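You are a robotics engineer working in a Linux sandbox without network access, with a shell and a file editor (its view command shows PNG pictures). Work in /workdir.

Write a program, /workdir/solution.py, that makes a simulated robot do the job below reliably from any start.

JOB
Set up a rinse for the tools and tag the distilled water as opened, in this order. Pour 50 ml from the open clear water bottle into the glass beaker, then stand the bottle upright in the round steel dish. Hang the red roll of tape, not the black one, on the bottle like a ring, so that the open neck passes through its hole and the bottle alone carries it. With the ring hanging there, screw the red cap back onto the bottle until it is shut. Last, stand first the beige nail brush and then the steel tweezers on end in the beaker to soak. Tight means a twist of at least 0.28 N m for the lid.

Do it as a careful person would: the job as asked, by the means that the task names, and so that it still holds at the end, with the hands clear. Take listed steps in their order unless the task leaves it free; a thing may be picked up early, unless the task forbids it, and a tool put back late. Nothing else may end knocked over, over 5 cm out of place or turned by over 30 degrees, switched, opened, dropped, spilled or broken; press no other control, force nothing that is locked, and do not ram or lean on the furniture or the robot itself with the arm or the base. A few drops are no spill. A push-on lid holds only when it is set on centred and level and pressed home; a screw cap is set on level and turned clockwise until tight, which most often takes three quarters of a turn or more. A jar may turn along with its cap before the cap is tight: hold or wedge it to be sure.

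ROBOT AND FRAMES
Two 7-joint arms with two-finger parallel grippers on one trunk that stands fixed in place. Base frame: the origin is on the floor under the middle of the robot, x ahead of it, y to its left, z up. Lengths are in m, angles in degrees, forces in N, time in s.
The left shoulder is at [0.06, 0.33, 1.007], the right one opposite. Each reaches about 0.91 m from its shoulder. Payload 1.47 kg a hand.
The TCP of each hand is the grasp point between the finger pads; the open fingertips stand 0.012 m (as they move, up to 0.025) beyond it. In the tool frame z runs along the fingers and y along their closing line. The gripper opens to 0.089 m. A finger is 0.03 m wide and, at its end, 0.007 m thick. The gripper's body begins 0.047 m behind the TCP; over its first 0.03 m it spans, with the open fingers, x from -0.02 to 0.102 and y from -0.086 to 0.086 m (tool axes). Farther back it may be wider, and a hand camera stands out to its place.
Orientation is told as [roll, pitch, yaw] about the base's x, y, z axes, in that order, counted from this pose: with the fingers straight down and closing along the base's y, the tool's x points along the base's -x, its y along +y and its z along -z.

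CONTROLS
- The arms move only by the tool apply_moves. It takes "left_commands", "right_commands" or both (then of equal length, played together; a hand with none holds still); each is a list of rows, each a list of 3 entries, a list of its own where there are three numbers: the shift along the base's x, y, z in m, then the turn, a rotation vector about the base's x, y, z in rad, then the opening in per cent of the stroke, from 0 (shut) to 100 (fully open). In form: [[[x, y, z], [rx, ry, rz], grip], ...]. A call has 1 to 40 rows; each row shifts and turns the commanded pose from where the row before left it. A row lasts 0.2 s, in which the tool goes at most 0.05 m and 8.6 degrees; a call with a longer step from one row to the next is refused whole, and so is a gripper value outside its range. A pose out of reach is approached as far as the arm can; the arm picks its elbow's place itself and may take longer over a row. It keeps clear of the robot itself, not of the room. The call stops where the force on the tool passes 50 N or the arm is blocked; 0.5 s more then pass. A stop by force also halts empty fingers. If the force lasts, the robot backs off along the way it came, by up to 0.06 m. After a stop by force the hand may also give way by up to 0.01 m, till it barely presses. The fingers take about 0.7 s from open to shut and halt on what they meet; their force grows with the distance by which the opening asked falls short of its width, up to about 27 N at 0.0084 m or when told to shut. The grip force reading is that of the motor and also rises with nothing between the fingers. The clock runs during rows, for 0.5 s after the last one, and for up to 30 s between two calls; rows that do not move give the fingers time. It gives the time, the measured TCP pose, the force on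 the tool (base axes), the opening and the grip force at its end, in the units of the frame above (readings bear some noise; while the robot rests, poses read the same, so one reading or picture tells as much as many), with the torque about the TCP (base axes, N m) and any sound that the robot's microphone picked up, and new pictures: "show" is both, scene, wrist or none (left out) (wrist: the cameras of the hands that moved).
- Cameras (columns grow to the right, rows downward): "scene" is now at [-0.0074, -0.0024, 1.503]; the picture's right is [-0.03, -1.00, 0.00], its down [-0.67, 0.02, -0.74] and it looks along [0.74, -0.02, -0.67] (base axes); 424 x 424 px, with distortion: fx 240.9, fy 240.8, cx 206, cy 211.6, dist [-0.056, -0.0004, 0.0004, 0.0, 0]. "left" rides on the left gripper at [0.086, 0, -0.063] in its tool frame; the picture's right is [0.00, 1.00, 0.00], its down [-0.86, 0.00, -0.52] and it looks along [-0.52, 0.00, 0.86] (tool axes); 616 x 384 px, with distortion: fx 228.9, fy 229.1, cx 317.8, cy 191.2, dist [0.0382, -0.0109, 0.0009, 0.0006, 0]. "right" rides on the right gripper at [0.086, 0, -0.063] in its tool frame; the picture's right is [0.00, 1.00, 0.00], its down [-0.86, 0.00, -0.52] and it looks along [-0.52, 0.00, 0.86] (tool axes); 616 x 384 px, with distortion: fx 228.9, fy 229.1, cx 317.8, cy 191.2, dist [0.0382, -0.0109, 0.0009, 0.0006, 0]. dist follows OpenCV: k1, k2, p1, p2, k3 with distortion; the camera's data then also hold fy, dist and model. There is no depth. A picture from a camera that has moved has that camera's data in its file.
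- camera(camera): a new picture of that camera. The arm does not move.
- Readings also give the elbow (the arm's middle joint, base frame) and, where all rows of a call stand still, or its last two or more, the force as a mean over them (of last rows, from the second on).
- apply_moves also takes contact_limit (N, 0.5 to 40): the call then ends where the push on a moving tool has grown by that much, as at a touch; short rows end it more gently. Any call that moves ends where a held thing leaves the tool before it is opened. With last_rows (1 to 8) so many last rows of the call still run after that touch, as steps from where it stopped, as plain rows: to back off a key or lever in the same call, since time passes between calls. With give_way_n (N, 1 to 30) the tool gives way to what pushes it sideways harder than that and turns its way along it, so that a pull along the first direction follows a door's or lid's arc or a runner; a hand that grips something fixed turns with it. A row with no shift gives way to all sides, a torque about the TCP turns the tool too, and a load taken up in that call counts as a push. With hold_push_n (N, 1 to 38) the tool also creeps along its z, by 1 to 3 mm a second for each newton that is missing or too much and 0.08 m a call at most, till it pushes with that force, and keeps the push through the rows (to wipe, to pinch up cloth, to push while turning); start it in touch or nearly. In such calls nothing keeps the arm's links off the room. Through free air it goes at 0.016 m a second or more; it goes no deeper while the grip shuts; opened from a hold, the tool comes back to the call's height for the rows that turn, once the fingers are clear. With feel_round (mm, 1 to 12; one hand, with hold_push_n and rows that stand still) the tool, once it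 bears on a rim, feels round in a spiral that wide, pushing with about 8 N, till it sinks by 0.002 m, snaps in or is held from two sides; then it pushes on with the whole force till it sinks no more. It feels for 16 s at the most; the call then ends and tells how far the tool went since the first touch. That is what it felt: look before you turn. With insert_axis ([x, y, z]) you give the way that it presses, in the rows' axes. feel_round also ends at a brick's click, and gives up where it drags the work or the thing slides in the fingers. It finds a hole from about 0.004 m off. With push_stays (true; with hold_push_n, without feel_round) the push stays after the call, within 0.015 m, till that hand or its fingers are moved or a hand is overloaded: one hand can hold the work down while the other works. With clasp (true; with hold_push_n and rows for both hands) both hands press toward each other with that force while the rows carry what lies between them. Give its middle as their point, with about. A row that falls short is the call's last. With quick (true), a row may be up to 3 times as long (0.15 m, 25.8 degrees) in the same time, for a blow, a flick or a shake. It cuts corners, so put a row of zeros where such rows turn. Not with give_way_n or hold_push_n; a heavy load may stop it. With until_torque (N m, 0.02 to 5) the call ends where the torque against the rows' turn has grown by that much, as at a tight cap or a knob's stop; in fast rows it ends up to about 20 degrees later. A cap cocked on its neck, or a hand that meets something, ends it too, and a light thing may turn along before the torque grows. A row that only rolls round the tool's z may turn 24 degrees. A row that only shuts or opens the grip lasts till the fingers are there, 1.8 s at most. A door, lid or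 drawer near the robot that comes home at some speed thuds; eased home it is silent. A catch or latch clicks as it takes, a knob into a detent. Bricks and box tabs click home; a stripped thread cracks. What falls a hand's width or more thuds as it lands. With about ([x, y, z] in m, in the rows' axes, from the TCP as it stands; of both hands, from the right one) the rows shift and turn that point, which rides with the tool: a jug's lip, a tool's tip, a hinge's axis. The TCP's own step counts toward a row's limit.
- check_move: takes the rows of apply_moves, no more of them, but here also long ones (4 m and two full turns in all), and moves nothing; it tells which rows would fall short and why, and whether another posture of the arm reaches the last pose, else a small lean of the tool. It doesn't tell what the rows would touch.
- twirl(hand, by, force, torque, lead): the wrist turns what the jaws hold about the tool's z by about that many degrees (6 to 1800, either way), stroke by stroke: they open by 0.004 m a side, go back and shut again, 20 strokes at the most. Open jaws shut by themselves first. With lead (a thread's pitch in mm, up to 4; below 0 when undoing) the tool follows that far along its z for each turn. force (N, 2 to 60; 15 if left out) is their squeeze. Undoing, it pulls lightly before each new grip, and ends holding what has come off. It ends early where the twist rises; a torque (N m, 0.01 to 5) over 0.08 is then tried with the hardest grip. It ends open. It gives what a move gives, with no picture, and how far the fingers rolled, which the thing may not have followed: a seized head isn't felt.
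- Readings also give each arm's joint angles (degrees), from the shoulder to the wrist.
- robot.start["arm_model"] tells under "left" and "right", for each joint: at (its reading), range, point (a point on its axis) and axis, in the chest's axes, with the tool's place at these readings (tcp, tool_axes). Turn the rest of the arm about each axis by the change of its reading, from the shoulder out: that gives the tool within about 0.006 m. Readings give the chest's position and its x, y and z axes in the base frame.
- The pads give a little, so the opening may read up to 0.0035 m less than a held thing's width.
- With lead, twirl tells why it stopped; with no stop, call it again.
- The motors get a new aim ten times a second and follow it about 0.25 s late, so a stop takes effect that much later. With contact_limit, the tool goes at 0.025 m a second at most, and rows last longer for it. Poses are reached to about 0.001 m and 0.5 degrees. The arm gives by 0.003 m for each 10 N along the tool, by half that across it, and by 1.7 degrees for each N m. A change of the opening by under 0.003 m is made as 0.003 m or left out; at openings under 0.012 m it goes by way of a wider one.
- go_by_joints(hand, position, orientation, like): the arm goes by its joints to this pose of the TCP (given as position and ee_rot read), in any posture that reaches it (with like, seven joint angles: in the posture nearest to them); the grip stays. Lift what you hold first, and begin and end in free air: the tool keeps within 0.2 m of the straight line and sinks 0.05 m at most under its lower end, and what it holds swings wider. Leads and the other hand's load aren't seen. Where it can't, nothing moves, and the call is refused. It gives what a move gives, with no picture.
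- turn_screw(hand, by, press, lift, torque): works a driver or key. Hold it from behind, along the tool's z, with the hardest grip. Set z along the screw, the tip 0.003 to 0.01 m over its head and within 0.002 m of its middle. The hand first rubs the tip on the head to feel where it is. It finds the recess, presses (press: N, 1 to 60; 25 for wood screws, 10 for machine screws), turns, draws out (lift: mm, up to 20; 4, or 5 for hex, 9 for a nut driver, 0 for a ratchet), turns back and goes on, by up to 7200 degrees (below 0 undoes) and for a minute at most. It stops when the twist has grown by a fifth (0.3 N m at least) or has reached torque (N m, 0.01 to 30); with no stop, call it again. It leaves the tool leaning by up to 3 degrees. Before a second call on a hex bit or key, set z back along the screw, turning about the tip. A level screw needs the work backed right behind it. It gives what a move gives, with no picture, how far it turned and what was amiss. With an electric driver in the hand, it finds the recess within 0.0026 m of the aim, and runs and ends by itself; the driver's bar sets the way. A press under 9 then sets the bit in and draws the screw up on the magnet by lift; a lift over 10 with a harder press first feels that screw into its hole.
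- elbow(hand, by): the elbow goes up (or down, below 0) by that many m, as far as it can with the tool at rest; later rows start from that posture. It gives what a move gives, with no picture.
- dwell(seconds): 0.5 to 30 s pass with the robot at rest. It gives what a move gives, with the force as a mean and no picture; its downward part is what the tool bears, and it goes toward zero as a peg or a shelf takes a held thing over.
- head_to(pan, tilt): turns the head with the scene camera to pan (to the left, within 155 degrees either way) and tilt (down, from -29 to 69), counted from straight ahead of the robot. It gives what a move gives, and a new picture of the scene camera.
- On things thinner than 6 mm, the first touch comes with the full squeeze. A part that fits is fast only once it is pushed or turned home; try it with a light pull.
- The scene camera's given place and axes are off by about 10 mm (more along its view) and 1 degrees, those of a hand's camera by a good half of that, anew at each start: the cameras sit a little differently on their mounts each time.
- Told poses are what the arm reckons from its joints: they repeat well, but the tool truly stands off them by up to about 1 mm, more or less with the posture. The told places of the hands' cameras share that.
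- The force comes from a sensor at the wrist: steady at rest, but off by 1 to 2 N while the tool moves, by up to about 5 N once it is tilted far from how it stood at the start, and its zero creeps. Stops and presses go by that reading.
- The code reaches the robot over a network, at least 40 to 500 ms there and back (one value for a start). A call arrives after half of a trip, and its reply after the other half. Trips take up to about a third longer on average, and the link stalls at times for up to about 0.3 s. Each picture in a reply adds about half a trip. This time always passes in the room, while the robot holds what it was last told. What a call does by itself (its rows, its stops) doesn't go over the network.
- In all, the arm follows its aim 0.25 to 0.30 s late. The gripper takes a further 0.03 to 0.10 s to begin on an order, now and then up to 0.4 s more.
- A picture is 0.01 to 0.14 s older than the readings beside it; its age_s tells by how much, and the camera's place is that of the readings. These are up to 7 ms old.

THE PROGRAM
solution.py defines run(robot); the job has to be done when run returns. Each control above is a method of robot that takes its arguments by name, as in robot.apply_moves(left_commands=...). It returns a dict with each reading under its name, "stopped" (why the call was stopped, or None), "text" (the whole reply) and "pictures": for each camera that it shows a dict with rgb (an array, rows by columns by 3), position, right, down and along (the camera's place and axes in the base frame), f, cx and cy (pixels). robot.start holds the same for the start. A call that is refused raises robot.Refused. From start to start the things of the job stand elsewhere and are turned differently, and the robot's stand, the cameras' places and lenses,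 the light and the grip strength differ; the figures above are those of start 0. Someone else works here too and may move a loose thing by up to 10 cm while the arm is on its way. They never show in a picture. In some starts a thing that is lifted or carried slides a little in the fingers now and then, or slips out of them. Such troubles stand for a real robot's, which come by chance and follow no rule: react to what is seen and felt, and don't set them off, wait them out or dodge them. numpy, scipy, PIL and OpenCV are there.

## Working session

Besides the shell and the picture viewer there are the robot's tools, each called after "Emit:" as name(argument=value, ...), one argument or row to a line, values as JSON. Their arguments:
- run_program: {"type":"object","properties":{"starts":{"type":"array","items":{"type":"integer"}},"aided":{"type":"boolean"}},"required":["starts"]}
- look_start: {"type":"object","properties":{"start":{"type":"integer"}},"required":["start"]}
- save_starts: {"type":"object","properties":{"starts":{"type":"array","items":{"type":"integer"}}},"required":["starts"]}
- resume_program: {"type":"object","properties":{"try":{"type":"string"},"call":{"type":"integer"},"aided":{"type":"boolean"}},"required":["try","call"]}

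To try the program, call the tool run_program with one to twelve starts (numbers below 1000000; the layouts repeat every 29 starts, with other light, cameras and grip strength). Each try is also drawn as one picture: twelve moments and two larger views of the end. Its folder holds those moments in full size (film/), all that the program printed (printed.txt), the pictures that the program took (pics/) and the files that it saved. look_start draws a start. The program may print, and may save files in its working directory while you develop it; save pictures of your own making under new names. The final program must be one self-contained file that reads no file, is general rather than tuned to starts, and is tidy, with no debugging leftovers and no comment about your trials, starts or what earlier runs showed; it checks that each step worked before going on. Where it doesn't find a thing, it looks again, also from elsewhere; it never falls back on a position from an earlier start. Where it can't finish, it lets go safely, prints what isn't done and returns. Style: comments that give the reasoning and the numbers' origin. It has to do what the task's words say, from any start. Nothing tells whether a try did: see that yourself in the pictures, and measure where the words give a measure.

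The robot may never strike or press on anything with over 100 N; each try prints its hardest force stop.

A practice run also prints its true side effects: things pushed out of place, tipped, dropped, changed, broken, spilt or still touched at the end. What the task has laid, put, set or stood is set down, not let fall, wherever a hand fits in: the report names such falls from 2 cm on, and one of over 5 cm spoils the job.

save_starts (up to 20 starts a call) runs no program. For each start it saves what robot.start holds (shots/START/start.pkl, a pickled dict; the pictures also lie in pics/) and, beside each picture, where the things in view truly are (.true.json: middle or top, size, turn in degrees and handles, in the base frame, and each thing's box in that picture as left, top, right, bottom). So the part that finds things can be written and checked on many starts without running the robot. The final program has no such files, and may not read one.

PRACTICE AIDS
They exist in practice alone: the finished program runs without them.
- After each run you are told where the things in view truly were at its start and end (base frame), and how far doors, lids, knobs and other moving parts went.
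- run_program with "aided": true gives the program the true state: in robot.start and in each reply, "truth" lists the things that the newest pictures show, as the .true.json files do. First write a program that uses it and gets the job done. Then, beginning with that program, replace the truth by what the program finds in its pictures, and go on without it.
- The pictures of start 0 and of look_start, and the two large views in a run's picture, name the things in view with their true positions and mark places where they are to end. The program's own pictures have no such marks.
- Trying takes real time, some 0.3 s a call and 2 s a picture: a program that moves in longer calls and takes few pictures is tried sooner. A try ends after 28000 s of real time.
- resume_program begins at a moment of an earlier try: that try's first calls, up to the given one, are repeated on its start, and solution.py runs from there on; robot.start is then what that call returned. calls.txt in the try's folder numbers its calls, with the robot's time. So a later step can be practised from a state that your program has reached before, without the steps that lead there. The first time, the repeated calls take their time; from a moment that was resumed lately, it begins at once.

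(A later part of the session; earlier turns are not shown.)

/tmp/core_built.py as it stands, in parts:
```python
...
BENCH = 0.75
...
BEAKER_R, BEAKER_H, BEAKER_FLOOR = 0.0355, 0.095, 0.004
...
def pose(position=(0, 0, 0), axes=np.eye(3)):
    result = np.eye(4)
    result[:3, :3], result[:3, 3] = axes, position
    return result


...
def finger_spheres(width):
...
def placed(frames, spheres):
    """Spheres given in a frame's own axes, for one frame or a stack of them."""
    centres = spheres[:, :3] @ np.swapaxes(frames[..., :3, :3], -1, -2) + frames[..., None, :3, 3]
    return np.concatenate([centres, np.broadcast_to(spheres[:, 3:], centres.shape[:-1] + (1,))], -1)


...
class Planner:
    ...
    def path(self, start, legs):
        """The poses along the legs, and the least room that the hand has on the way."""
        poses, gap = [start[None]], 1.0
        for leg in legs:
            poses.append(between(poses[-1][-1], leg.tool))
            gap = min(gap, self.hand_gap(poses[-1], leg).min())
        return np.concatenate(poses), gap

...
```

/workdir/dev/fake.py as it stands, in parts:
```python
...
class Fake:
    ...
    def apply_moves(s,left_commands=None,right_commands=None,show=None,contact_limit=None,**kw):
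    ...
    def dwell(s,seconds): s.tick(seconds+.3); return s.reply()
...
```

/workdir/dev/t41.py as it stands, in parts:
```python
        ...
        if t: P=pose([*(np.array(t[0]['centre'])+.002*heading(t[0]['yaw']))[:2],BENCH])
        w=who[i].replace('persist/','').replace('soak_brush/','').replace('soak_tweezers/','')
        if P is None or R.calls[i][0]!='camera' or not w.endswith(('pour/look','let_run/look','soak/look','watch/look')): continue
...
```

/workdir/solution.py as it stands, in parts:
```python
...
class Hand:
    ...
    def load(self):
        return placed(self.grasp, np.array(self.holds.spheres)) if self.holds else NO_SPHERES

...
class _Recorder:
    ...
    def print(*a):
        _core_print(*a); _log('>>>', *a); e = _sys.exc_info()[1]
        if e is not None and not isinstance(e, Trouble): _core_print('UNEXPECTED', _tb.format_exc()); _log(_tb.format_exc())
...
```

```bash
cd /workdir; d=$(ls -d runs/033_start367*); grep -v "fit \|cand\|weight\|can_reach" $d/log.txt | sed 's/persist\///; s/ q\[.*\]//' | grep -n "soak_brush" | cut -c1-190 | head -50; sed -n 1,150p src/a_base.py | grep -n "BRUSH\|BEAKER\|def \|TWEEZ"
```

```text
176:182 335.0 soak_brush/soak/take/reach_for/close_in/park/go/move l (559.7,440.9,1099.9) x^90.6 w60.4 F[0.4,-0.3,0.1]
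177:183 337.5 soak_brush/soak/take/reach_for/close_in/go/swing/move r (551.9,159.6,1120.3) x^0.1 w88.3 F[-0.8,1.1,0.5]
178:184 340.5 soak_brush/soak/take/reach_for/close_in/go/swing r (403.9,206.3,1132.3) x^68.8 w88.3 F[-0.8,0.7,0.3]
179:185 343.6 soak_brush/soak/take/reach_for/close_in/go/swing r (521.4,-147.0,1119.8) x^60.0 w88.3 F[-0.5,0.9,0.1]
180:187 346.4 soak_brush/soak/take/reach_for/close_in/go/move r (687.8,-25.1,919.1) x^59.9 w59.5 F[-0.7,1.1,0.1]
181:188 0.0 soak_brush/soak/take/reach_for/close_in/look right
182:189 348.3 soak_brush/soak/take/reach_for/close_in/move r (698.2,-48.2,825.9) x^60.2 w59.5 F[-0.6,0.9,0.2]
183:190 0.0 soak_brush/soak/take/reach_for/close_in/look right
184:191 351.5 soak_brush/soak/take/reach_for/close_in/touch r (707.1,-64.9,780.4) x^60.0 w59.5 F[-0.6,1.0,0.1]
185:192 353.2 soak_brush/soak/take/lift/seize/move r (707.1,-64.8,781.3) x^59.9 w36.0 F[-0.5,0.8,0.3]
186:193 354.6 soak_brush/soak/take/lift/back_out/move r (707.3,-65.2,836.4) x^60.0 w36.0 F[-0.6,0.8,-0.6]
187:194 0.0 soak_brush/soak/take/lift/look right
188:196 359.6 soak_brush/soak/go/move r (640.0,-199.2,1009.7) x^150.0 w36.0 F[-1.1,0.7,-0.2]
189:197 0.0 soak_brush/soak/look right
190:198 361.6 soak_brush/soak/move r (630.4,-139.7,957.2) x^149.8 w36.0 F[-1.1,0.5,-0.1]
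191:199 0.0 soak_brush/soak/look right
192:200 368.1 soak_brush/soak/touch r (630.9,-140.4,856.8) x^149.8 w36.0 F[-0.7,0.7,-0.2] STOP stopped in row 28 (right hand): the force on the tool changed by as much as was asked; the comm
193:201 368.9 soak_brush/soak/open_in_beaker/move r (630.5,-140.4,861.8) x^149.8 w36.0 F[-1.2,0.6,-1.7]
194:202 374.5 soak_brush/soak/open_in_beaker/move r (630.4,-140.1,861.7) x^149.7 w37.2 F[-1.0,0.7,-1.6]
195:203 376.0 soak_brush/soak/open_in_beaker/move r (630.4,-139.9,861.8) x^149.7 w36.0 F[-1.0,0.7,0.4]
196:204 377.0 soak_brush/soak/open_in_beaker/move r (630.5,-140.7,869.8) x^149.7 w36.0 F[-0.9,0.7,-1.7]
197:205 382.6 soak_brush/soak/open_in_beaker/move r (630.4,-139.7,869.7) x^149.6 w37.6 F[-0.9,0.7,-1.7]
198:206 383.6 soak_brush/soak/open_in_beaker/move r (630.4,-140.5,869.7) x^149.5 w36.0 F[-1.1,0.6,0.5]
199:207 384.4 soak_brush/soak/open_in_beaker/move r (630.2,-140.2,877.7) x^149.5 w36.0 F[-1.0,0.6,-1.7]
200:208 390.0 soak_brush/soak/open_in_beaker/move r (630.2,-140.1,877.7) x^149.5 w37.6 F[-1.0,0.5,-1.5]
201:209 391.0 soak_brush/soak/open_in_beaker/move r (630.2,-139.9,878.0) x^149.4 w36.0 F[-1.0,0.5,0.5]
202:210 396.6 soak_brush/soak/deliver/release/move r (630.2,-139.9,877.5) x^149.9 w37.6 F[-1.1,0.5,-1.4]
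203:211 398.6 soak_brush/soak/deliver/back_out/move r (639.4,-192.0,968.6) x^149.3 w37.6 F[-1.1,0.5,-1.6]
204:213 402.4 soak_brush/verify/watch/go/move r (602.5,-114.4,951.9) x^64.6 w88.8 F[-0.9,0.7,0.0] heard: thud
205:214 0.0 soak_brush/verify/watch/look right
207:216 404.1 soak_brush/where/watch/go/move r (615.4,-122.8,996.2) x^65.4 w88.8 F[-0.7,0.7,0.0]
208:217 0.0 soak_brush/where/watch/look right
209:219 406.3 soak_brush/where/watch/go/move r (638.2,-221.6,996.3) x^64.9 w88.8 F[-0.8,0.8,0.0]
210:220 0.0 soak_brush/where/watch/look right
211:222 408.7 soak_brush/where/watch/go/move r (635.1,-25.0,996.0) x^65.2 w88.8 F[-0.8,0.6,0.1]
212:223 0.0 soak_brush/where/watch/look right
213:225 412.4 soak_brush/where/watch/go/move r (636.1,-426.0,996.6) x^64.8 w88.8 F[-0.6,1.0,0.0]
214:226 0.0 soak_brush/where/watch/look right
215:228 414.8 soak_brush/where/park/go/move r (560.3,-439.2,1099.4) x^64.7 w88.8 F[-0.8,1.0,0.0]
216:230 419.2 soak_brush/where/watch/go/move l (637.1,185.0,995.6) x^65.0 w88.8 F[0.1,-0.2,0.3]
217:231 0.0 soak_brush/where/watch/look left
218:233 422.9 soak_brush/where/watch/go/move l (774.1,487.6,996.4) x^64.9 w88.8 F[0.5,-0.3,0.0]
219:234 0.0 soak_brush/where/watch/look left
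220:236 425.5 soak_brush/where/watch/go/move l (636.6,374.1,996.4) x^65.0 w88.8 F[0.7,-0.1,0.0]
221:237 0.0 soak_brush/where/watch/look left
222:239 428.2 soak_brush/where/watch/go/move l (635.9,582.7,997.0) x^65.0 w88.8 F[0.2,-0.4,0.1]
223:240 0.0 soak_brush/where/watch/look left
26:BEAKER_R, BEAKER_H, BEAKER_FLOOR = 0.0355, 0.095, 0.004
30:BRUSH = np.array([0.095, 0.036, 0.034])
31:TWEEZERS = np.array([0.120, 0.011, 0.009])
62:def unit(v):
67:def heading(degrees):
71:def bearing(v):
75:def pose(position=(0, 0, 0), axes=np.eye(3)):
81:def turn(axis, degrees):
85:def nudge(six):
90:def axes_from(z, x):
97:def from_angles(angles):
101:def to_angles(axes):
107:def shifted(frame, shift):
111:def backed(tool, distance, up=0.0):
115:def at_height(frame, z):
119:def apply(frame, points):
123:def inverse(frame):
127:def difference(a, b):
132:def apart(a, b):
137:def lean(frame):
142:def circle(radius, z=0.0, count=36):
147:def tip_reach(width):
```

```bash
cd /workdir; d=$(ls -d runs/033_start367*); ls $d; sed -n '196,212p' $d/calls.txt | cut -c1-260; sed -n 140,150p src/a_base.py; grep -n "def finger_spheres" -A14 src/d_arm.py; cat build.sh
```

```text
cal.pkl
calls.pkl
calls.txt
film
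film.png
log.txt
pics
printed.txt
solution.py
196 359.6 s apply_moves
197 359.7 s camera
198 361.6 s apply_moves
199 361.7 s camera
200 368.1 s apply_moves
201 368.9 s apply_moves
202 374.5 s apply_moves
203 376.0 s apply_moves
204 377.0 s apply_moves
205 382.6 s apply_moves
206 383.6 s apply_moves
207 384.4 s apply_moves
208 390.0 s apply_moves
209 391.0 s apply_moves
210 396.6 s apply_moves
211 398.6 s apply_moves
212 399.0 s check_move


def circle(radius, z=0.0, count=36):
    a = np.linspace(0, 2 * np.pi, count, endpoint=False)
    return np.c_[radius * np.cos(a), radius * np.sin(a), np.full(count, z)]


def tip_reach(width):
    """How far the fingertips stand beyond the TCP; they swing on an arc (felt on the bench)."""
    return np.interp(width, [0.008, 0.0326, 0.062, STROKE], [0.025, 0.0244, 0.0205, 0.012])

16:def finger_spheres(width):
17-    tip, inner = tip_reach(width), width / 2
18-    one = np.array([[x, inner + 0.0035, tip - 0.004, 0.004] for x in (-0.011, 0.011)]
19-                   + [[x, inner + 0.0065, tip - 0.022, 0.007] for x in (-0.009, 0.009)]
20-                   + [[0, inner + 0.008, tip - 0.048, 0.014],
21-                      [0, 0.048 + 0.337 * width, tip - 0.083, 0.012]])
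22-    return np.vstack([one, one * [1, -1, 1, 1]])
23-
24-
25-def placed(frames, spheres):
26-    """Spheres given in a frame's own axes, for one frame or a stack of them."""
27-    centres = spheres[:, :3] @ np.swapaxes(frames[..., :3, :3], -1, -2) + frames[..., None, :3, 3]
28-    return np.concatenate([centres, np.broadcast_to(spheres[:, 3:], centres.shape[:-1] + (1,))], -1)
29-
30-
#!/bin/sh
# ./build.sh dev -> with the logging wrapper; ./build.sh -> the final program
cd /workdir; cat src/*.py > solution.py
[ "$1" = dev ] && cat dev/wrap.py >> solution.py
python3 -c "import ast;ast.parse(open('/workdir/solution.py').read())"; wc -l solution.py
```

```bash
cd /workdir; cp solution.py dev/solution_033dev.py; python3 - <<'E'
import pickle,glob
d=glob.glob('/workdir/runs/033_start367*')[0]
c=pickle.load(open(d+'/calls.pkl','rb'))
print(type(c),len(c))
for i in (199,200,201):
    x=c[i]
    print(str(x)[:900]);print()
E
ls runs/033_start367/pics | tail -30 | tr '\n' ' '
```

```text
<class 'list'> 243
('camera', {'camera': 'right'}, {'stopped': None, 'text': 'taken', 'taken': '', 'pictures': {'right': {'position': array([ 0.6457, -0.2356,  0.9156]), 'right': array([-0.9857, -0.1682, -0.0016]), 'down': array([ 0.0011, -0.0165,  0.9999]), 'along': array([-0.1682,  0.9857,  0.0165]), 'f': 228.9, 'cx': 317.8, 'cy': 191.2, 'fy': 229.1, 'dist': array([ 0.0382, -0.0109,  0.0009,  0.0006,  0.    ]), 'model': 'radial', 'age_s': 0.038}}})

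('apply_moves', {'right_commands': [[[-1.0940302268617832e-06, -9.985159054928011e-06, -0.0019940396446276477], [2.4743658197588463e-05, 3.950114111797009e-05, 6.230290875769555e-05], 0.0], [[-2.1880604537235663e-06, -1.9970318109856023e-05, -0.003988079289255295], [4.9487316395176926e-05, 7.900228223594019e-05, 0.0001246058175153911], 0.0], [[-2.1880604537235663e-06, -1.9970318109856023e-05, -0.003988079289255295], [4.9487316395176926e-05, 7.900228223594019e-05, 0.0001246058175153911], 0.0], [[-2.1880604537235663e-06, -1.9970318109856023e-05, -0.003988079289255295], [4.9487316395176926e-05, 7.900228223594019e-05, 0.0001246058175153911], 0.0], [[-2.1880604537235663e-06, -1.9970318109856023e-05, -0.003988079289255295], [4.9487316395176926e-05, 7.900228223594019e-05, 0.0001246058175153911], 0.0], [[-2.1880604537235663e-06, -1.9970318109856023e-05, -0.003988079289255295], [4.948731639517692

('apply_moves', {'right_commands': [[[0.0, 0.0, 0.004550725671910283], [0.0, 0.0, 0.0], 0.0]]}, {'stopped': None, 'text': "t: 368.9\nleft_position: [0.5598, 0.4401, 1.1]\nleft_ee_rot: [0.3, -0.6, -134.7]\nleft_ft_force: [0.2, -0.2, -0.1]\nleft_torque: [0.02, 0.03, -0.01]\nleft_gripper_width: 0.0604\nleft_finger_force: 0.1\nleft_joint angles: [17.4, 8.9, -33.7, 85.9, 5.5, 87.0, 29.1]\nleft_elbow: [0.1529, 0.3309, 1.2901]\nright_position: [0.6305, -0.1404, 0.8618]\nright_ee_rot: [-0.3, -59.8, 99.9]\nright_ft_force: [-1.2, 0.6, -1.7]\nright_torque: [-0.09, -0.12, -0.14]\nright_gripper_width: 0.036\nright_finger_force: 27.6\nright_joint angles: [8.2, 42.3, -12.1, 88.3, 66.8, 82.9, 47.8]\nright_elbow: [0.294, -0.307, 1.1889]\nright joints allow a turn about the tool's z of: [130.0, -230.0]\nchest position: [0.0002, -0.0001, 1.0069]\nchest axes: [[1.0, 0.0, -0.0001], [0.0, 1.0, 0.0], [0.0001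, 

204_left.json 204_left.png 223_right.json 223_right.png 225_right.json 225_right.png 229_right.json 229_right.png 232_right.json 232_right.png 234_right.json 234_right.png 251_right.json 251_right.png 254_right.json 254_right.png 257_right.json 257_right.png 260_right.json 260_right.png 264_right.json 264_right.png 269_left.json 269_left.png 272_left.json 272_left.png 275_left.json 275_left.png 278_left.json 278_left.png 
```

```bash
cd /workdir; cat > solution.py <<'E'
import numpy as np
def run(robot):
    def show(tag, r):
        t = {x['name'] if isinstance(x, dict) else str(x): x for x in r.get('truth', [])} if isinstance(r.get('truth'), list) else r.get('truth')
        print(tag, r.get('right_position'), r.get('right_gripper_width'), r.get('right_ft_force'), r.get('right_torque'), r.get('right_mean force'), r.get('stopped'))
        if t:
            for k, v in t.items():
                if 'beaker' in k or 'brush' in k:
                    print('    ', {a: b for a, b in v.items() if a != 'box'})
    def mv(tag, dz, g, **k):
        r = robot.apply_moves(right_commands=[[[0, 0, dz], [0, 0, 0], g]], show='both', **k)
        show(tag, r)
        show('  dwell', robot.dwell(seconds=1))
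    show('start', robot.start)
    r = robot.apply_moves(right_commands=[[[0, 0, -0.002], [0, 0, 0], 0]] + [[[0, 0, -0.00399], [0, 0, 0], 0]] * 29, contact_limit=2, show='both')
    show('touch', r)
    show('  dwell', robot.dwell(seconds=1))
    mv('rise', 0.0046, 0)
    mv('open', 0, 41.5 / 0.89)
    mv('shut', 0, 0)
    mv('rise', 0.008, 0)
    mv('open', 0, 41.5 / 0.89)
    mv('shut', 0, 0)
    mv('rise', 0.008, 0)
    mv('open', 0, 41.5 / 0.89)
E
```

```text
(no output)
```

Emit:
resume_program(
  try="033_start367",
  call=199,
  aided=true,
)

```text
start 367: the program ran to its end; ended at 391 s after 18 calls; force stops 0; side effects: none; picture: runs/034_start367/film.png
truly, at the start (base frame, m): distilled water bottle middle [0.596, -0.015, 0.871], turned 170.0 degrees; lab beaker middle [0.63, -0.128, 0.797], turned -119.0 degrees; parts dish top [0.597, 0.279, 0.764], turned -81.0 degrees; insulating tape middle [0.535, 0.482, 0.759], turned 176.0 degrees; nail brush middle [0.728, -0.107, 0.767], turned 116.0 degrees; beaker top [0.629, -0.129, 0.754], turned -119.0 degrees; tweezers middle [0.549, -0.455, 0.754], turned -164.0 degrees
truly, at the end (base frame, m): distilled water bottle middle [0.599, 0.283, 0.885], turned -156.0 degrees; lab beaker middle [0.63, -0.128, 0.797], turned -119.0 degrees; parts dish top [0.597, 0.279, 0.764], turned -81.0 degrees; insulating tape middle [0.599, 0.284, 0.975], turned 145.0 degrees; nail brush middle [0.629, -0.124, 0.801], turned 94.0 degrees; beaker top [0.629, -0.129, 0.754], turned -119.0 degrees; tweezers middle [0.549, -0.455, 0.754], turned -164.0 degrees; lid middle [0.599, 0.283, 1.0], turned 92.0 degrees; memory chip middle [0.779, 0.011, 0.753], turned -102.0 degrees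; copy socket jaw middle [0.869, -0.073, 0.79], slid to 0.0 (shut 0.0, open 0.005); battery tester middle [0.875, -0.212, 0.769], turned -90.0 degrees; memory chip middle [0.784, 0.062, 0.753], turned -66.0 degrees; write button middle [0.896, -0.089, 0.784], slid to -0.0 (shut 0.0, open 0.003); memory chip middle [0.822, 0.038, 0.753], turned -128.0 degrees; check button middle [0.896, -0.051, 0.784], slid to -0.0 (shut 0.0, open 0.003); memory chip middle [0.866, 0.016, 0.753], turned -27.0 degrees
truly, parts that move: soldering station switch turns from 0 (shut) to 44 (open) degrees: -0 at the start, -0 to -0 on the way, -0 at the end; copy socket jaw slides from 0 (shut) to 5 (open) mm: 0 at the start, 0 to 0 on the way, 0 at the end; tester dial turns from 0 (shut) to 180 (open) degrees: 0 at the start, 0 to 0 on the way, 0 at the end; write button slides from 0 (shut) to 3 (open) mm: -0 at the start, -0 to -0 on the way, -0 at the end; check button slides from 0 (shut) to 3 (open) mm: -0 at the start, -0 to -0 on the way, -0 at the end; eraser timer dial turns from 0 (shut) to 270 (open) degrees: 0 at the start, 0 to 0 on the way, 0 at the end; temperature dial turns from 0 (shut) to 270 (open) degrees: 0 at the start, 0 to 0 on the way, 0 at the end; fume fan switch turns from 0 (shut) to 44 (open) degrees: -0 at the start, -0 to -0 on the way, -0 at the end
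: [0.629, -0.129, 0.754], 'size': [0.047, 0.047], 'yaw': -119.0}
  dwell [0.6305, -0.1401, 0.8737] 0.0 [-1.0, 0.5, 0.8] [-0.07, -0.11, -0.14] [-0.99, 0.58, 0.86] None
     {'name': 'lab beaker', 'centre': [0.63, -0.128, 0.797], 'size': [0.075, 0.071, 0.095], 'yaw': -119.0, 'tilt': 0, 'foot_top_z': [0.75, 0.845]}
     {'name': 'nail brush', 'centre': [0.627, -0.124, 0.802], 'size': [0.095, 0.036, 0.034], 'yaw': -169.0, 'tilt': 90, 'foot_top_z': [0.753, 0.85]}
     {'name': 'beaker', 'top': [0.629, -0.129, 0.754], 'size': [0.047, 0.047], 'yaw': -119.0}
rise [0.6306, -0.1401, 0.878] 0.0 [-0.9, 0.4, 0.1] [-0.04, -0.1, -0.11] None None
     {'name': 'lab beaker', 'centre': [0.63, -0.128, 0.797], 'size': [0.075, 0.071, 0.095], 'yaw': -119.0, 'tilt': 0, 'foot_top_z': [0.75, 0.845]}
     {'name': 'nail brush', 'centre': [0.628, -0.124, 0.802], 'size': [0.095, 0.036, 0.034], 'yaw': -170.0, 'tilt': 90, 'foot_top_z': [0.754, 0.85]}
     {'name': 'beaker', 'top': [0.629, -0.129, 0.754], 'size': [0.047, 0.047], 'yaw': -119.0}
  dwell [0.6305, -0.1401, 0.878] 0.0 [-1.0, 0.6, 0.5] [-0.07, -0.12, -0.14] [-1.01, 0.53, 0.42] None
     {'name': 'lab beaker', 'centre': [0.63, -0.128, 0.797], 'size': [0.075, 0.071, 0.095], 'yaw': -119.0, 'tilt': 0, 'foot_top_z': [0.75, 0.845]}
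     {'name': 'nail brush', 'centre': [0.629, -0.124, 0.801], 'size': [0.095, 0.036, 0.034], 'yaw': 94.0, 'tilt': 90, 'foot_top_z': [0.754, 0.849]}
     {'name': 'beaker', 'top': [0.629, -0.129, 0.754], 'size': [0.047, 0.047], 'yaw': -119.0}
open [0.6305, -0.14, 0.878] 0.0413 [-1.1, 0.5, 0.5] [-0.07, -0.13, -0.14] [-1.03, 0.56, 0.43] None
     {'name': 'lab beaker', 'centre': [0.63, -0.128, 0.797], 'size': [0.075, 0.071, 0.095], 'yaw': -119.0, 'tilt': 0, 'foot_top_z': [0.75, 0.845]}
     {'name': 'nail brush', 'centre': [0.629, -0.124, 0.801], 'size': [0.095, 0.036, 0.034], 'yaw': 94.0, 'tilt': 90, 'foot_top_z': [0.754, 0.849]}
     {'name': 'beaker', 'top': [0.629, -0.129, 0.754], 'size': [0.047, 0.047], 'yaw': -119.0}
  dwell [0.6305, -0.1401, 0.878] 0.0413 [-1.1, 0.6, 0.5] [-0.07, -0.12, -0.15] [-1.03, 0.59, 0.44] None
     {'name': 'lab beaker', 'centre': [0.63, -0.128, 0.797], 'size': [0.075, 0.071, 0.095], 'yaw': -119.0, 'tilt': 0, 'foot_top_z': [0.75, 0.845]}
     {'name': 'nail brush', 'centre': [0.629, -0.124, 0.801], 'size': [0.095, 0.036, 0.034], 'yaw': 94.0, 'tilt': 90, 'foot_top_z': [0.754, 0.849]}
     {'name': 'beaker', 'top': [0.629, -0.129, 0.754], 'size': [0.047, 0.047], 'yaw': -119.0}
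```

```bash
cd /workdir; cp dev/solution_033dev.py solution.py; grep -v "'name': 'beaker'" runs/034_start367/printed.txt | sed "s/'size'.*'yaw'/yaw/; s/'name': //" | cut -c1-170 | head -40; ls runs/034_start367/pics | head -30 | tr '\n' ' '
```

```text
start [0.6304, -0.1397, 0.9575] 0.036 [-0.9, 0.6, 0.0] [-0.09, -0.1, -0.11] None None
     {'lab beaker', 'centre': [0.63, -0.128, 0.797], yaw: -119.0, 'tilt': 0, 'foot_top_z': [0.75, 0.845]}
     {'nail brush', 'centre': [0.628, -0.125, 0.906], yaw: -172.0, 'tilt': 90, 'foot_top_z': [0.858, 0.953]}
touch [0.6307, -0.1401, 0.8575] 0.036 [-1.0, 0.5, 0.8] [-0.08, -0.09, -0.14] None stopped in row 28 (right hand): the force on the tool changed by as much as was asked; t
     {'lab beaker', 'centre': [0.63, -0.128, 0.797], yaw: -119.0, 'tilt': 0, 'foot_top_z': [0.75, 0.845]}
     {'nail brush', 'centre': [0.629, -0.125, 0.806], yaw: -177.0, 'tilt': 90, 'foot_top_z': [0.758, 0.853]}
  dwell [0.6307, -0.1401, 0.8575] 0.036 [-0.8, 0.5, 0.6] [-0.09, -0.1, -0.14] [-0.79, 0.58, 0.59] None
     {'lab beaker', 'centre': [0.63, -0.128, 0.797], yaw: -119.0, 'tilt': 0, 'foot_top_z': [0.75, 0.845]}
     {'nail brush', 'centre': [0.629, -0.125, 0.806], yaw: -176.0, 'tilt': 90, 'foot_top_z': [0.758, 0.853]}
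rise [0.6302, -0.1402, 0.8616] 0.036 [-1.0, 0.7, -0.1] [-0.08, -0.11, -0.13] None None
     {'lab beaker', 'centre': [0.63, -0.128, 0.797], yaw: -119.0, 'tilt': 0, 'foot_top_z': [0.75, 0.845]}
     {'nail brush', 'centre': [0.629, -0.125, 0.81], yaw: 180.0, 'tilt': 90, 'foot_top_z': [0.762, 0.857]}
  dwell [0.6303, -0.1401, 0.8616] 0.036 [-1.0, 0.6, 0.0] [-0.09, -0.1, -0.13] [-1.0, 0.72, -0.02] None
     {'lab beaker', 'centre': [0.63, -0.128, 0.797], yaw: -119.0, 'tilt': 0, 'foot_top_z': [0.75, 0.845]}
     {'nail brush', 'centre': [0.629, -0.125, 0.81], yaw: -177.0, 'tilt': 90, 'foot_top_z': [0.762, 0.857]}
open [0.6304, -0.1401, 0.8617] 0.0413 [-1.0, 0.7, 0.4] [-0.09, -0.11, -0.12] [-1.01, 0.68, 0.35] None
     {'lab beaker', 'centre': [0.63, -0.128, 0.797], yaw: -119.0, 'tilt': 0, 'foot_top_z': [0.75, 0.845]}
     {'nail brush', 'centre': [0.629, -0.124, 0.801], yaw: 97.0, 'tilt': 90, 'foot_top_z': [0.754, 0.849]}
  dwell [0.6304, -0.1402, 0.8616] 0.0413 [-0.9, 0.7, 0.5] [-0.08, -0.11, -0.12] [-0.97, 0.7, 0.47] None
     {'lab beaker', 'centre': [0.63, -0.128, 0.797], yaw: -119.0, 'tilt': 0, 'foot_top_z': [0.75, 0.845]}
     {'nail brush', 'centre': [0.629, -0.124, 0.801], yaw: 93.0, 'tilt': 90, 'foot_top_z': [0.754, 0.849]}
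shut [0.6308, -0.1398, 0.8638] 0.0331 [-1.0, 0.6, 3.6] [-0.05, -0.09, -0.1] [-1.01, 0.61, 2.41] None
     {'lab beaker', 'centre': [0.63, -0.128, 0.797], yaw: -119.0, 'tilt': 0, 'foot_top_z': [0.75, 0.845]}
     {'nail brush', 'centre': [0.629, -0.124, 0.801], yaw: 70.0, 'tilt': 90, 'foot_top_z': [0.754, 0.849]}
  dwell [0.6308, -0.1398, 0.8638] 0.0331 [-1.0, 0.5, 3.7] [-0.03, -0.09, -0.11] [-1.04, 0.54, 3.69] None
     {'lab beaker', 'centre': [0.63, -0.128, 0.797], yaw: -119.0, 'tilt': 0, 'foot_top_z': [0.75, 0.845]}
     {'nail brush', 'centre': [0.629, -0.124, 0.801], yaw: 72.0, 'tilt': 90, 'foot_top_z': [0.754, 0.849]}
rise [0.6307, -0.14, 0.8735] 0.0 [-1.8, 0.6, 6.0] [0.05, -0.11, -0.16] None None
     {'lab beaker', 'centre': [0.63, -0.128, 0.797], yaw: -119.0, 'tilt': 0, 'foot_top_z': [0.75, 0.845]}
     {'nail brush', 'centre': [0.632, -0.123, 0.802], yaw: 10.0, 'tilt': 90, 'foot_top_z': [0.753, 0.85]}
  dwell [0.6307, -0.1401, 0.8735] 0.0 [-1.3, 0.5, 5.9] [0.01, -0.09, -0.14] [-1.34, 0.59, 5.83] None
     {'lab beaker', 'centre': [0.63, -0.128, 0.797], yaw: -119.0, 'tilt': 0, 'foot_top_z': [0.75, 0.845]}
     {'nail brush', 'centre': [0.632, -0.123, 0.802], yaw: 10.0, 'tilt': 90, 'foot_top_z': [0.753, 0.85]}
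open [0.6304, -0.1401, 0.8734] 0.0408 [-1.1, 0.7, 0.5] [-0.1, -0.11, -0.13] [-1.06, 0.63, 0.74] None
     {'lab beaker', 'centre': [0.63, -0.128, 0.797], yaw: -119.0, 'tilt': 0, 'foot_top_z': [0.75, 0.845]}
     {'nail brush', 'centre': [0.635, -0.123, 0.802], yaw: 11.0, 'tilt': 90, 'foot_top_z': [0.753, 0.851]}
  dwell [0.6305, -0.1401, 0.8736] 0.0408 [-1.0, 0.6, 0.5] [-0.08, -0.11, -0.13] [-1.04, 0.62, 0.5] None
     {'lab beaker', 'centre': [0.63, -0.128, 0.797], yaw: -119.0, 'tilt': 0, 'foot_top_z': [0.75, 0.845]}
     {'nail brush', 'centre': [0.635, -0.123, 0.802], yaw: 11.0, 'tilt': 90, 'foot_top_z': [0.753, 0.851]}
shut [0.6305, -0.1401, 0.8737] 0.0 [-0.9, 0.6, 0.8] [-0.08, -0.11, -0.13] [-1.0, 0.57, 0.7] None
235_right.json 235_right.png 236_right.json 236_right.png 236_scene.json 236_scene.png 238_right.json 238_right.png 238_scene.json 238_scene.png 240_right.json 240_right.png 240_scene.json 240_scene.png 242_right.json 242_right.png 242_scene.json 242_scene.png 244_right.json 244_right.png 244_scene.json 244_scene.png 246_right.json 246_right.png 246_scene.json 246_scene.png 248_right.json 248_right.png 248_scene.json 248_scene.png 
```

```bash
cd /workdir; cat > solution.py <<'E'
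import numpy as np
def run(robot):
    def show(tag, r):
        print(tag, r.get('right_position'), r.get('right_gripper_width'), r.get('right_finger_force'), r.get('right_ft_force'), r.get('right_torque'), r.get('right_mean force'))
        for v in r.get('truth') or []:
            if v['name'] in ('lab beaker', 'nail brush') and 'dwell' not in tag:
                print('    ', v['name'], v['centre'], v['tilt'], v['foot_top_z'])
    def mv(tag, dz, g, **k):
        r = robot.apply_moves(right_commands=[[[0, 0, dz], [0, 0, 0], g]], show='both', **k)
        show(tag, r)
    show('start', robot.start)
    show('  dwell', robot.dwell(seconds=0.5))
    mv('rise', 0.00455, 0)
    mv('open', 0, 41.5 / 0.89)
    mv('shut', 0, 0)
    show('  dwell', robot.dwell(seconds=0.5))
    mv('rise', 0.008, 0)
    mv('open', 0, 41.5 / 0.89)
    mv('shut', 0, 0)
    show('  dwell', robot.dwell(seconds=0.5))
    mv('rise', 0.008, 0)
    mv('open', 0, 41.5 / 0.89)
    mv('shut', 0, 0)
    show('  dwell', robot.dwell(seconds=0.5))
E
```

```text
(no output)
```

Emit:
resume_program(
  try="033_start367",
  call=200,
  aided=true,
)

```text
start 367: the program ran to its end; ended at 383 s after 13 calls; force stops 0; side effects: none; picture: runs/035_start367/film.png
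truly, at the start (base frame, m): distilled water bottle middle [0.596, -0.015, 0.871], turned 170.0 degrees; lab beaker middle [0.63, -0.128, 0.797], turned -119.0 degrees; parts dish top [0.597, 0.279, 0.764], turned -81.0 degrees; insulating tape middle [0.535, 0.482, 0.759], turned 176.0 degrees; nail brush middle [0.728, -0.107, 0.767], turned 116.0 degrees; beaker top [0.629, -0.129, 0.754], turned -119.0 degrees; tweezers middle [0.549, -0.455, 0.754], turned -164.0 degrees
truly, at the end (base frame, m): distilled water bottle middle [0.599, 0.283, 0.885], turned -156.0 degrees; lab beaker middle [0.63, -0.128, 0.797], turned -119.0 degrees; parts dish top [0.597, 0.279, 0.764], turned -81.0 degrees; insulating tape middle [0.599, 0.284, 0.975], turned 145.0 degrees; nail brush middle [0.629, -0.124, 0.801], turned 93.0 degrees; beaker top [0.629, -0.129, 0.754], turned -119.0 degrees; tweezers middle [0.549, -0.455, 0.754], turned -164.0 degrees; lid middle [0.599, 0.283, 1.0], turned 92.0 degrees; memory chip middle [0.779, 0.011, 0.753], turned -102.0 degrees; copy socket jaw middle [0.869, -0.073, 0.79], slid to 0.0 (shut 0.0, open 0.005); battery tester middle [0.875, -0.212, 0.769], turned -90.0 degrees; memory chip middle [0.784, 0.062, 0.753], turned -66.0 degrees; write button middle [0.896, -0.089, 0.784], slid to -0.0 (shut 0.0, open 0.003); memory chip middle [0.822, 0.038, 0.753], turned -128.0 degrees; check button middle [0.896, -0.051, 0.784], slid to -0.0 (shut 0.0, open 0.003); memory chip middle [0.866, 0.016, 0.753], turned -27.0 degrees
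truly, parts that move: copy socket jaw slides from 0 (shut) to 5 (open) mm: 0 at the start, 0 to 0 on the way, 0 at the end; write button slides from 0 (shut) to 3 (open) mm: -0 at the start, -0 to -0 on the way, -0 at the end; check button slides from 0 (shut) to 3 (open) mm: -0 at the start, -0 to -0 on the way, -0 at the end
start [0.6306, -0.1403, 0.8572] 0.036 27.9 [-1.1, 0.6, 0.8] [-0.1, -0.1, -0.14] None
     lab beaker [0.63, -0.128, 0.797] 0 [0.75, 0.845]
     nail brush [0.629, -0.126, 0.802] 90 [0.754, 0.85]
  dwell [0.6306, -0.1403, 0.8572] 0.036 28.2 [-0.9, 0.7, 0.5] [-0.09, -0.11, -0.13] [-0.91, 0.62, 0.65]
rise [0.6303, -0.1407, 0.8618] 0.036 27.5 [-1.2, 0.6, -0.1] [-0.07, -0.13, -0.16] None
     lab beaker [0.63, -0.128, 0.797] 0 [0.75, 0.845]
     nail brush [0.629, -0.126, 0.806] 90 [0.758, 0.854]
open [0.6304, -0.1407, 0.8618] 0.0413 0.1 [-1.2, 0.7, 0.4] [-0.08, -0.12, -0.16] [-1.13, 0.64, 0.34]
     lab beaker [0.63, -0.128, 0.797] 0 [0.75, 0.845]
     nail brush [0.629, -0.124, 0.801] 90 [0.754, 0.849]
shut [0.6309, -0.1402, 0.8638] 0.0329 27.5 [-1.1, 0.5, 3.7] [-0.05, -0.09, -0.13] [-1.11, 0.6, 2.54]
     lab beaker [0.63, -0.128, 0.797] 0 [0.75, 0.845]
     nail brush [0.629, -0.124, 0.801] 90 [0.754, 0.849]
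  dwell [0.6309, -0.1402, 0.8638] 0.0329 28.2 [-1.1, 0.5, 3.7] [-0.04, -0.09, -0.12] [-1.15, 0.47, 3.7]
rise [0.6307, -0.1398, 0.8735] 0.0 16.6 [-1.1, 0.8, 1.5] [-0.09, -0.1, -0.12] None
     lab beaker [0.63, -0.128, 0.797] 0 [0.75, 0.845]
     nail brush [0.63, -0.124, 0.802] 90 [0.753, 0.85]
open [0.6307, -0.1399, 0.8735] 0.0413 0.0 [-1.0, 0.7, 0.4] [-0.08, -0.11, -0.13] [-1.05, 0.74, 0.69]
     lab beaker [0.63, -0.128, 0.797] 0 [0.75, 0.845]
     nail brush [0.629, -0.124, 0.801] 90 [0.754, 0.849]
shut [0.6308, -0.1399, 0.8736] 0.0 15.7 [-1.1, 0.7, 0.8] [-0.08, -0.12, -0.15] [-1.04, 0.73, 0.66]
     lab beaker [0.63, -0.128, 0.797] 0 [0.75, 0.845]
     nail brush [0.627, -0.125, 0.802] 90 [0.753, 0.85]
  dwell [0.6308, -0.1399, 0.8736] 0.0 15.9 [-1.1, 0.7, 0.8] [-0.07, -0.13, -0.15] [-1.04, 0.69, 0.85]
rise [0.6308, -0.14, 0.8814] 0.0 15.3 [-1.0, 0.5, 0.4] [-0.06, -0.11, -0.14] None
     lab beaker [0.63, -0.128, 0.797] 0 [0.75, 0.845]
     nail brush [0.629, -0.124, 0.801] 90 [0.754, 0.849]
open [0.6311, -0.1399, 0.8814] 0.0413 0.2 [-1.1, 0.6, 0.4] [-0.06, -0.12, -0.14] [-1.04, 0.57, 0.38]
     lab beaker [0.63, -0.128, 0.797] 0 [0.75, 0.845]
     nail brush [0.629, -0.124, 0.801] 90 [0.754, 0.849]
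shut [0.6311, -0.14, 0.8814] 0.0 15.4 [-1.1, 0.6, 0.3] [-0.06, -0.11, -0.14] [-1.08, 0.58, 0.36]
     lab beaker [0.63, -0.128, 0.797] 0 [0.75, 0.845]
     nail brush [0.629, -0.124, 0.801] 90 [0.754, 0.849]
  dwell [0.6311, -0.1399, 0.8814] 0.0 15.5 [-1.0, 0.6, 0.4] [-0.06, -0.11, -0.14] [-1.06, 0.56, 0.39]
```

```bash
cd /workdir; cp dev/solution_033dev.py solution.py; d=$(ls -d runs/033_start364*); grep -v "cand\|weight\|can_reach" $d/log.txt | sed 's/persist\///; s/ q\[.*\]//' | sed -n '/^20[0-9] /,/^21[6-9] /p' | grep -v "^ *fit" | cut -c1-150 | head -30; cat $d/printed.txt | head; cat > dev/t159.py <<'E'
from core import *
import re,pickle,collections
R=collections.defaultdict(list)
for d in sorted(glob.glob('/workdir/runs/0[23]*')):
    n=int(d.split('/')[-1][:3])
    if n<20 or not os.path.exists(d+'/log.txt') or not os.path.exists(d+'/calls.pkl'): continue
    for what in ('soak_brush','soak_tweezers'):
        L=[l for l in open(d+'/log.txt') if l[:1].isdigit() and what+'/soak/' in l and ' r (' in l]
        I=[i for i,l in enumerate(L) if l.split()[2].endswith('soak/touch')]
        if not I or I[-1]+1>=len(L): continue
        l=L[I[-1]]; z=float(re.search(r'\(.*?,.*?,(.*?)\)',l)[1])/1000; w=float(re.search(r' w([\d.]+)',l)[1])/1000; a=float(re.search(r'x\^([\d.]+)',l)[1])
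        x=np.array([np.sin(np.radians(a)),0,np.cos(np.radians(a))]); zz=np.array([x[2],0,-x[0]])
        T=pose([0,0,z],np.c_[x,np.cross(zz,x),zz]); f=placed(T,finger_spheres(w))
        R[what,int(round(a/10)*10)].append((round((BENCH+BEAKER_H-(f[:,2]-f[:,3]).min())*1000,1),d[-3:]))
for k in sorted(R): print(k,[v for v,_ in sorted(R[k])],[ (v,s) for v,s in R[k] if s in('367','261') and k[0]=='soak_brush'])
E
cd dev; python3 t159.py
```

```text
200 0.0 soak_brush/soak/take/reach_for/close_in/look right
201 430.6 soak_brush/soak/take/reach_for/close_in/move r (579.5,-323.8,828.0) x^107.8 w60.0 F[-0.3,-0.2,-0.5]
202 0.0 soak_brush/soak/take/reach_for/close_in/look right
203 434.4 soak_brush/soak/take/reach_for/close_in/touch r (592.5,-328.1,779.8) x^107.8 w60.0 F[-0.2,-0.2,-0.1]
204 436.4 soak_brush/soak/take/lift/seize/move r (592.5,-328.1,780.1) x^107.8 w33.9 F[-0.2,-0.2,0.0]
205 438.1 soak_brush/soak/take/lift/back_out/move r (592.5,-328.6,835.7) x^107.8 w33.9 F[-0.2,-0.3,-0.9]
206 0.0 soak_brush/soak/take/lift/look right
208 447.4 soak_brush/soak/go/move r (751.3,-109.7,951.6) x^17.9 w33.9 F[-0.3,-0.2,-0.2]
209 0.0 soak_brush/soak/look right
210 450.9 soak_brush/soak/move r (693.8,-248.6,936.1) x^17.9 w33.9 F[1.2,1.1,2.6]
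211 0.0 soak_brush/soak/look right
212 453.1 soak_brush/soak/touch r (693.7,-248.8,936.1) x^17.9 w33.9 F[0.7,0.6,0.6] STOP stopped in row 2 (right hand): the force on the tool changed b
>>> stand the nail brush in the beaker: the nail brush did not come down to the floor of the beaker
213 454.2 recover/back_out/move r (694.2,-248.6,936.1) x^18.1 w33.9 F[0.5,0.0,0.1]
215 460.9 recover/put_down/go/move r (591.5,-161.9,828.7) x^111.0 w33.9 F[0.1,-0.7,-1.0]
216 462.0 recover/put_down/lower/move r (591.8,-160.4,828.4) x^111.2 w33.9 F[-0.2,-0.5,-1.0]
poured 51 ml
stand the nail brush in the beaker: the nail brush slipped out of the fingers
stand the nail brush in the beaker: the nail brush did not come down to the floor of the beaker
stand the nail brush in the beaker: the beaker had been moved
done
('soak_brush', 0) [np.float64(-0.3), np.float64(-0.1), np.float64(-0.1), np.float64(0.1), np.float64(0.3), np.float64(0.3), np.float64(0.4), np.float64(0.7), np.float64(0.8), np.float64(1.4), np.float64(1.5), np.float64(1.5), np.float64(1.9), np.float64(2.5), np.float64(2.6)] []
('soak_brush', 10) [np.float64(4.1), np.float64(4.2), np.float64(4.5), np.float64(4.6), np.float64(5.1)] []
('soak_brush', 20) [np.float64(7.6), np.float64(8.2), np.float64(8.2), np.float64(8.3), np.float64(8.6), np.float64(8.6), np.float64(9.1), np.float64(9.2), np.float64(9.3), np.float64(9.9)] []
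('soak_brush', 130) [np.float64(11.0), np.float64(11.2), np.float64(11.3), np.float64(11.6)] []
('soak_brush', 140) [np.float64(10.1), np.float64(10.3), np.float64(10.5), np.float64(10.6), np.float64(10.6), np.float64(10.7), np.float64(10.7), np.float64(10.7), np.float64(10.9), np.float64(10.9), np.float64(10.9), np.float64(10.9), np.float64(11.0), np.float64(11.0), np.float64(11.0), np.float64(11.1), np.float64(11.2), np.float64(11.2), np.float64(11.2), np.float64(11.3), np.float64(11.3), np.float64(11.4), np.float64(11.8), np.float64(11.8), np.float64(12.1), np.float64(12.3), np.float64(12.7), np.float64(13.6), np.float64(14.3), np.float64(14.9), np.float64(15.8), np.float64(17.8)] [(np.float64(13.6), '261')]
('soak_brush', 150) [np.float64(10.4), np.float64(10.4), np.float64(10.4), np.float64(10.7), np.float64(10.9), np.float64(11.7), np.float64(11.9), np.float64(13.1), np.float64(13.5), np.float64(13.6), np.float64(13.8)] [(np.float64(11.7), '367')]
('soak_tweezers', 0) [np.float64(-19.4), np.float64(-13.2), np.float64(-12.9), np.float64(-12.9), np.float64(-12.7), np.float64(-11.5), np.float64(-11.3), np.float64(-11.2), np.float64(-10.8), np.float64(-10.7), np.float64(-10.5), np.float64(-10.3), np.float64(-10.1), np.float64(-10.1), np.float64(-9.9), np.float64(-9.9), np.float64(-9.8), np.float64(-9.7), np.float64(-9.5), np.float64(-9.3), np.float64(-9.3), np.float64(-9.2), np.float64(-9.0), np.float64(-8.8), np.float64(-8.8), np.float64(-8.7), np.float64(-8.6), np.float64(-8.5), np.float64(-8.5), np.float64(-8.4), np.float64(-8.4), np.float64(-8.4), np.float64(-8.3), np.float64(-8.2), np.float64(-8.1), np.float64(-8.0), np.float64(-8.0), np.float64(-7.9), np.float64(-7.9), np.float64(-7.8), np.float64(-7.6), np.float64(-7.6), np.float64(-7.3), np.float64(-7.2), np.float64(-7.2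), np.float64(-7.2), np.float64(-7.1), np.float64(-7.0), np.float64(-6.9), np.float64(-6.7), np.float64(-6.6), np.float64(-6.4), np.float64(-6.4), np.float64(-6.3), np.float64(-6.3), np.float64(-6.1), np.float64(-5.9), np.float64(-5.8), np.float64(-5.7), np.float64(-5.6), np.float64(-5.4), np.float64(-5.1), np.float64(-4.8), np.float64(-4.5), np.float64(-3.7), np.float64(-2.5), np.float64(-1.5), np.float64(-0.2)] []
('soak_tweezers', 10) [np.float64(-6.9), np.float64(-1.7), np.float64(0.5)] []
('soak_tweezers', 150) [np.float64(-11.0), np.float64(-11.0)] []
```

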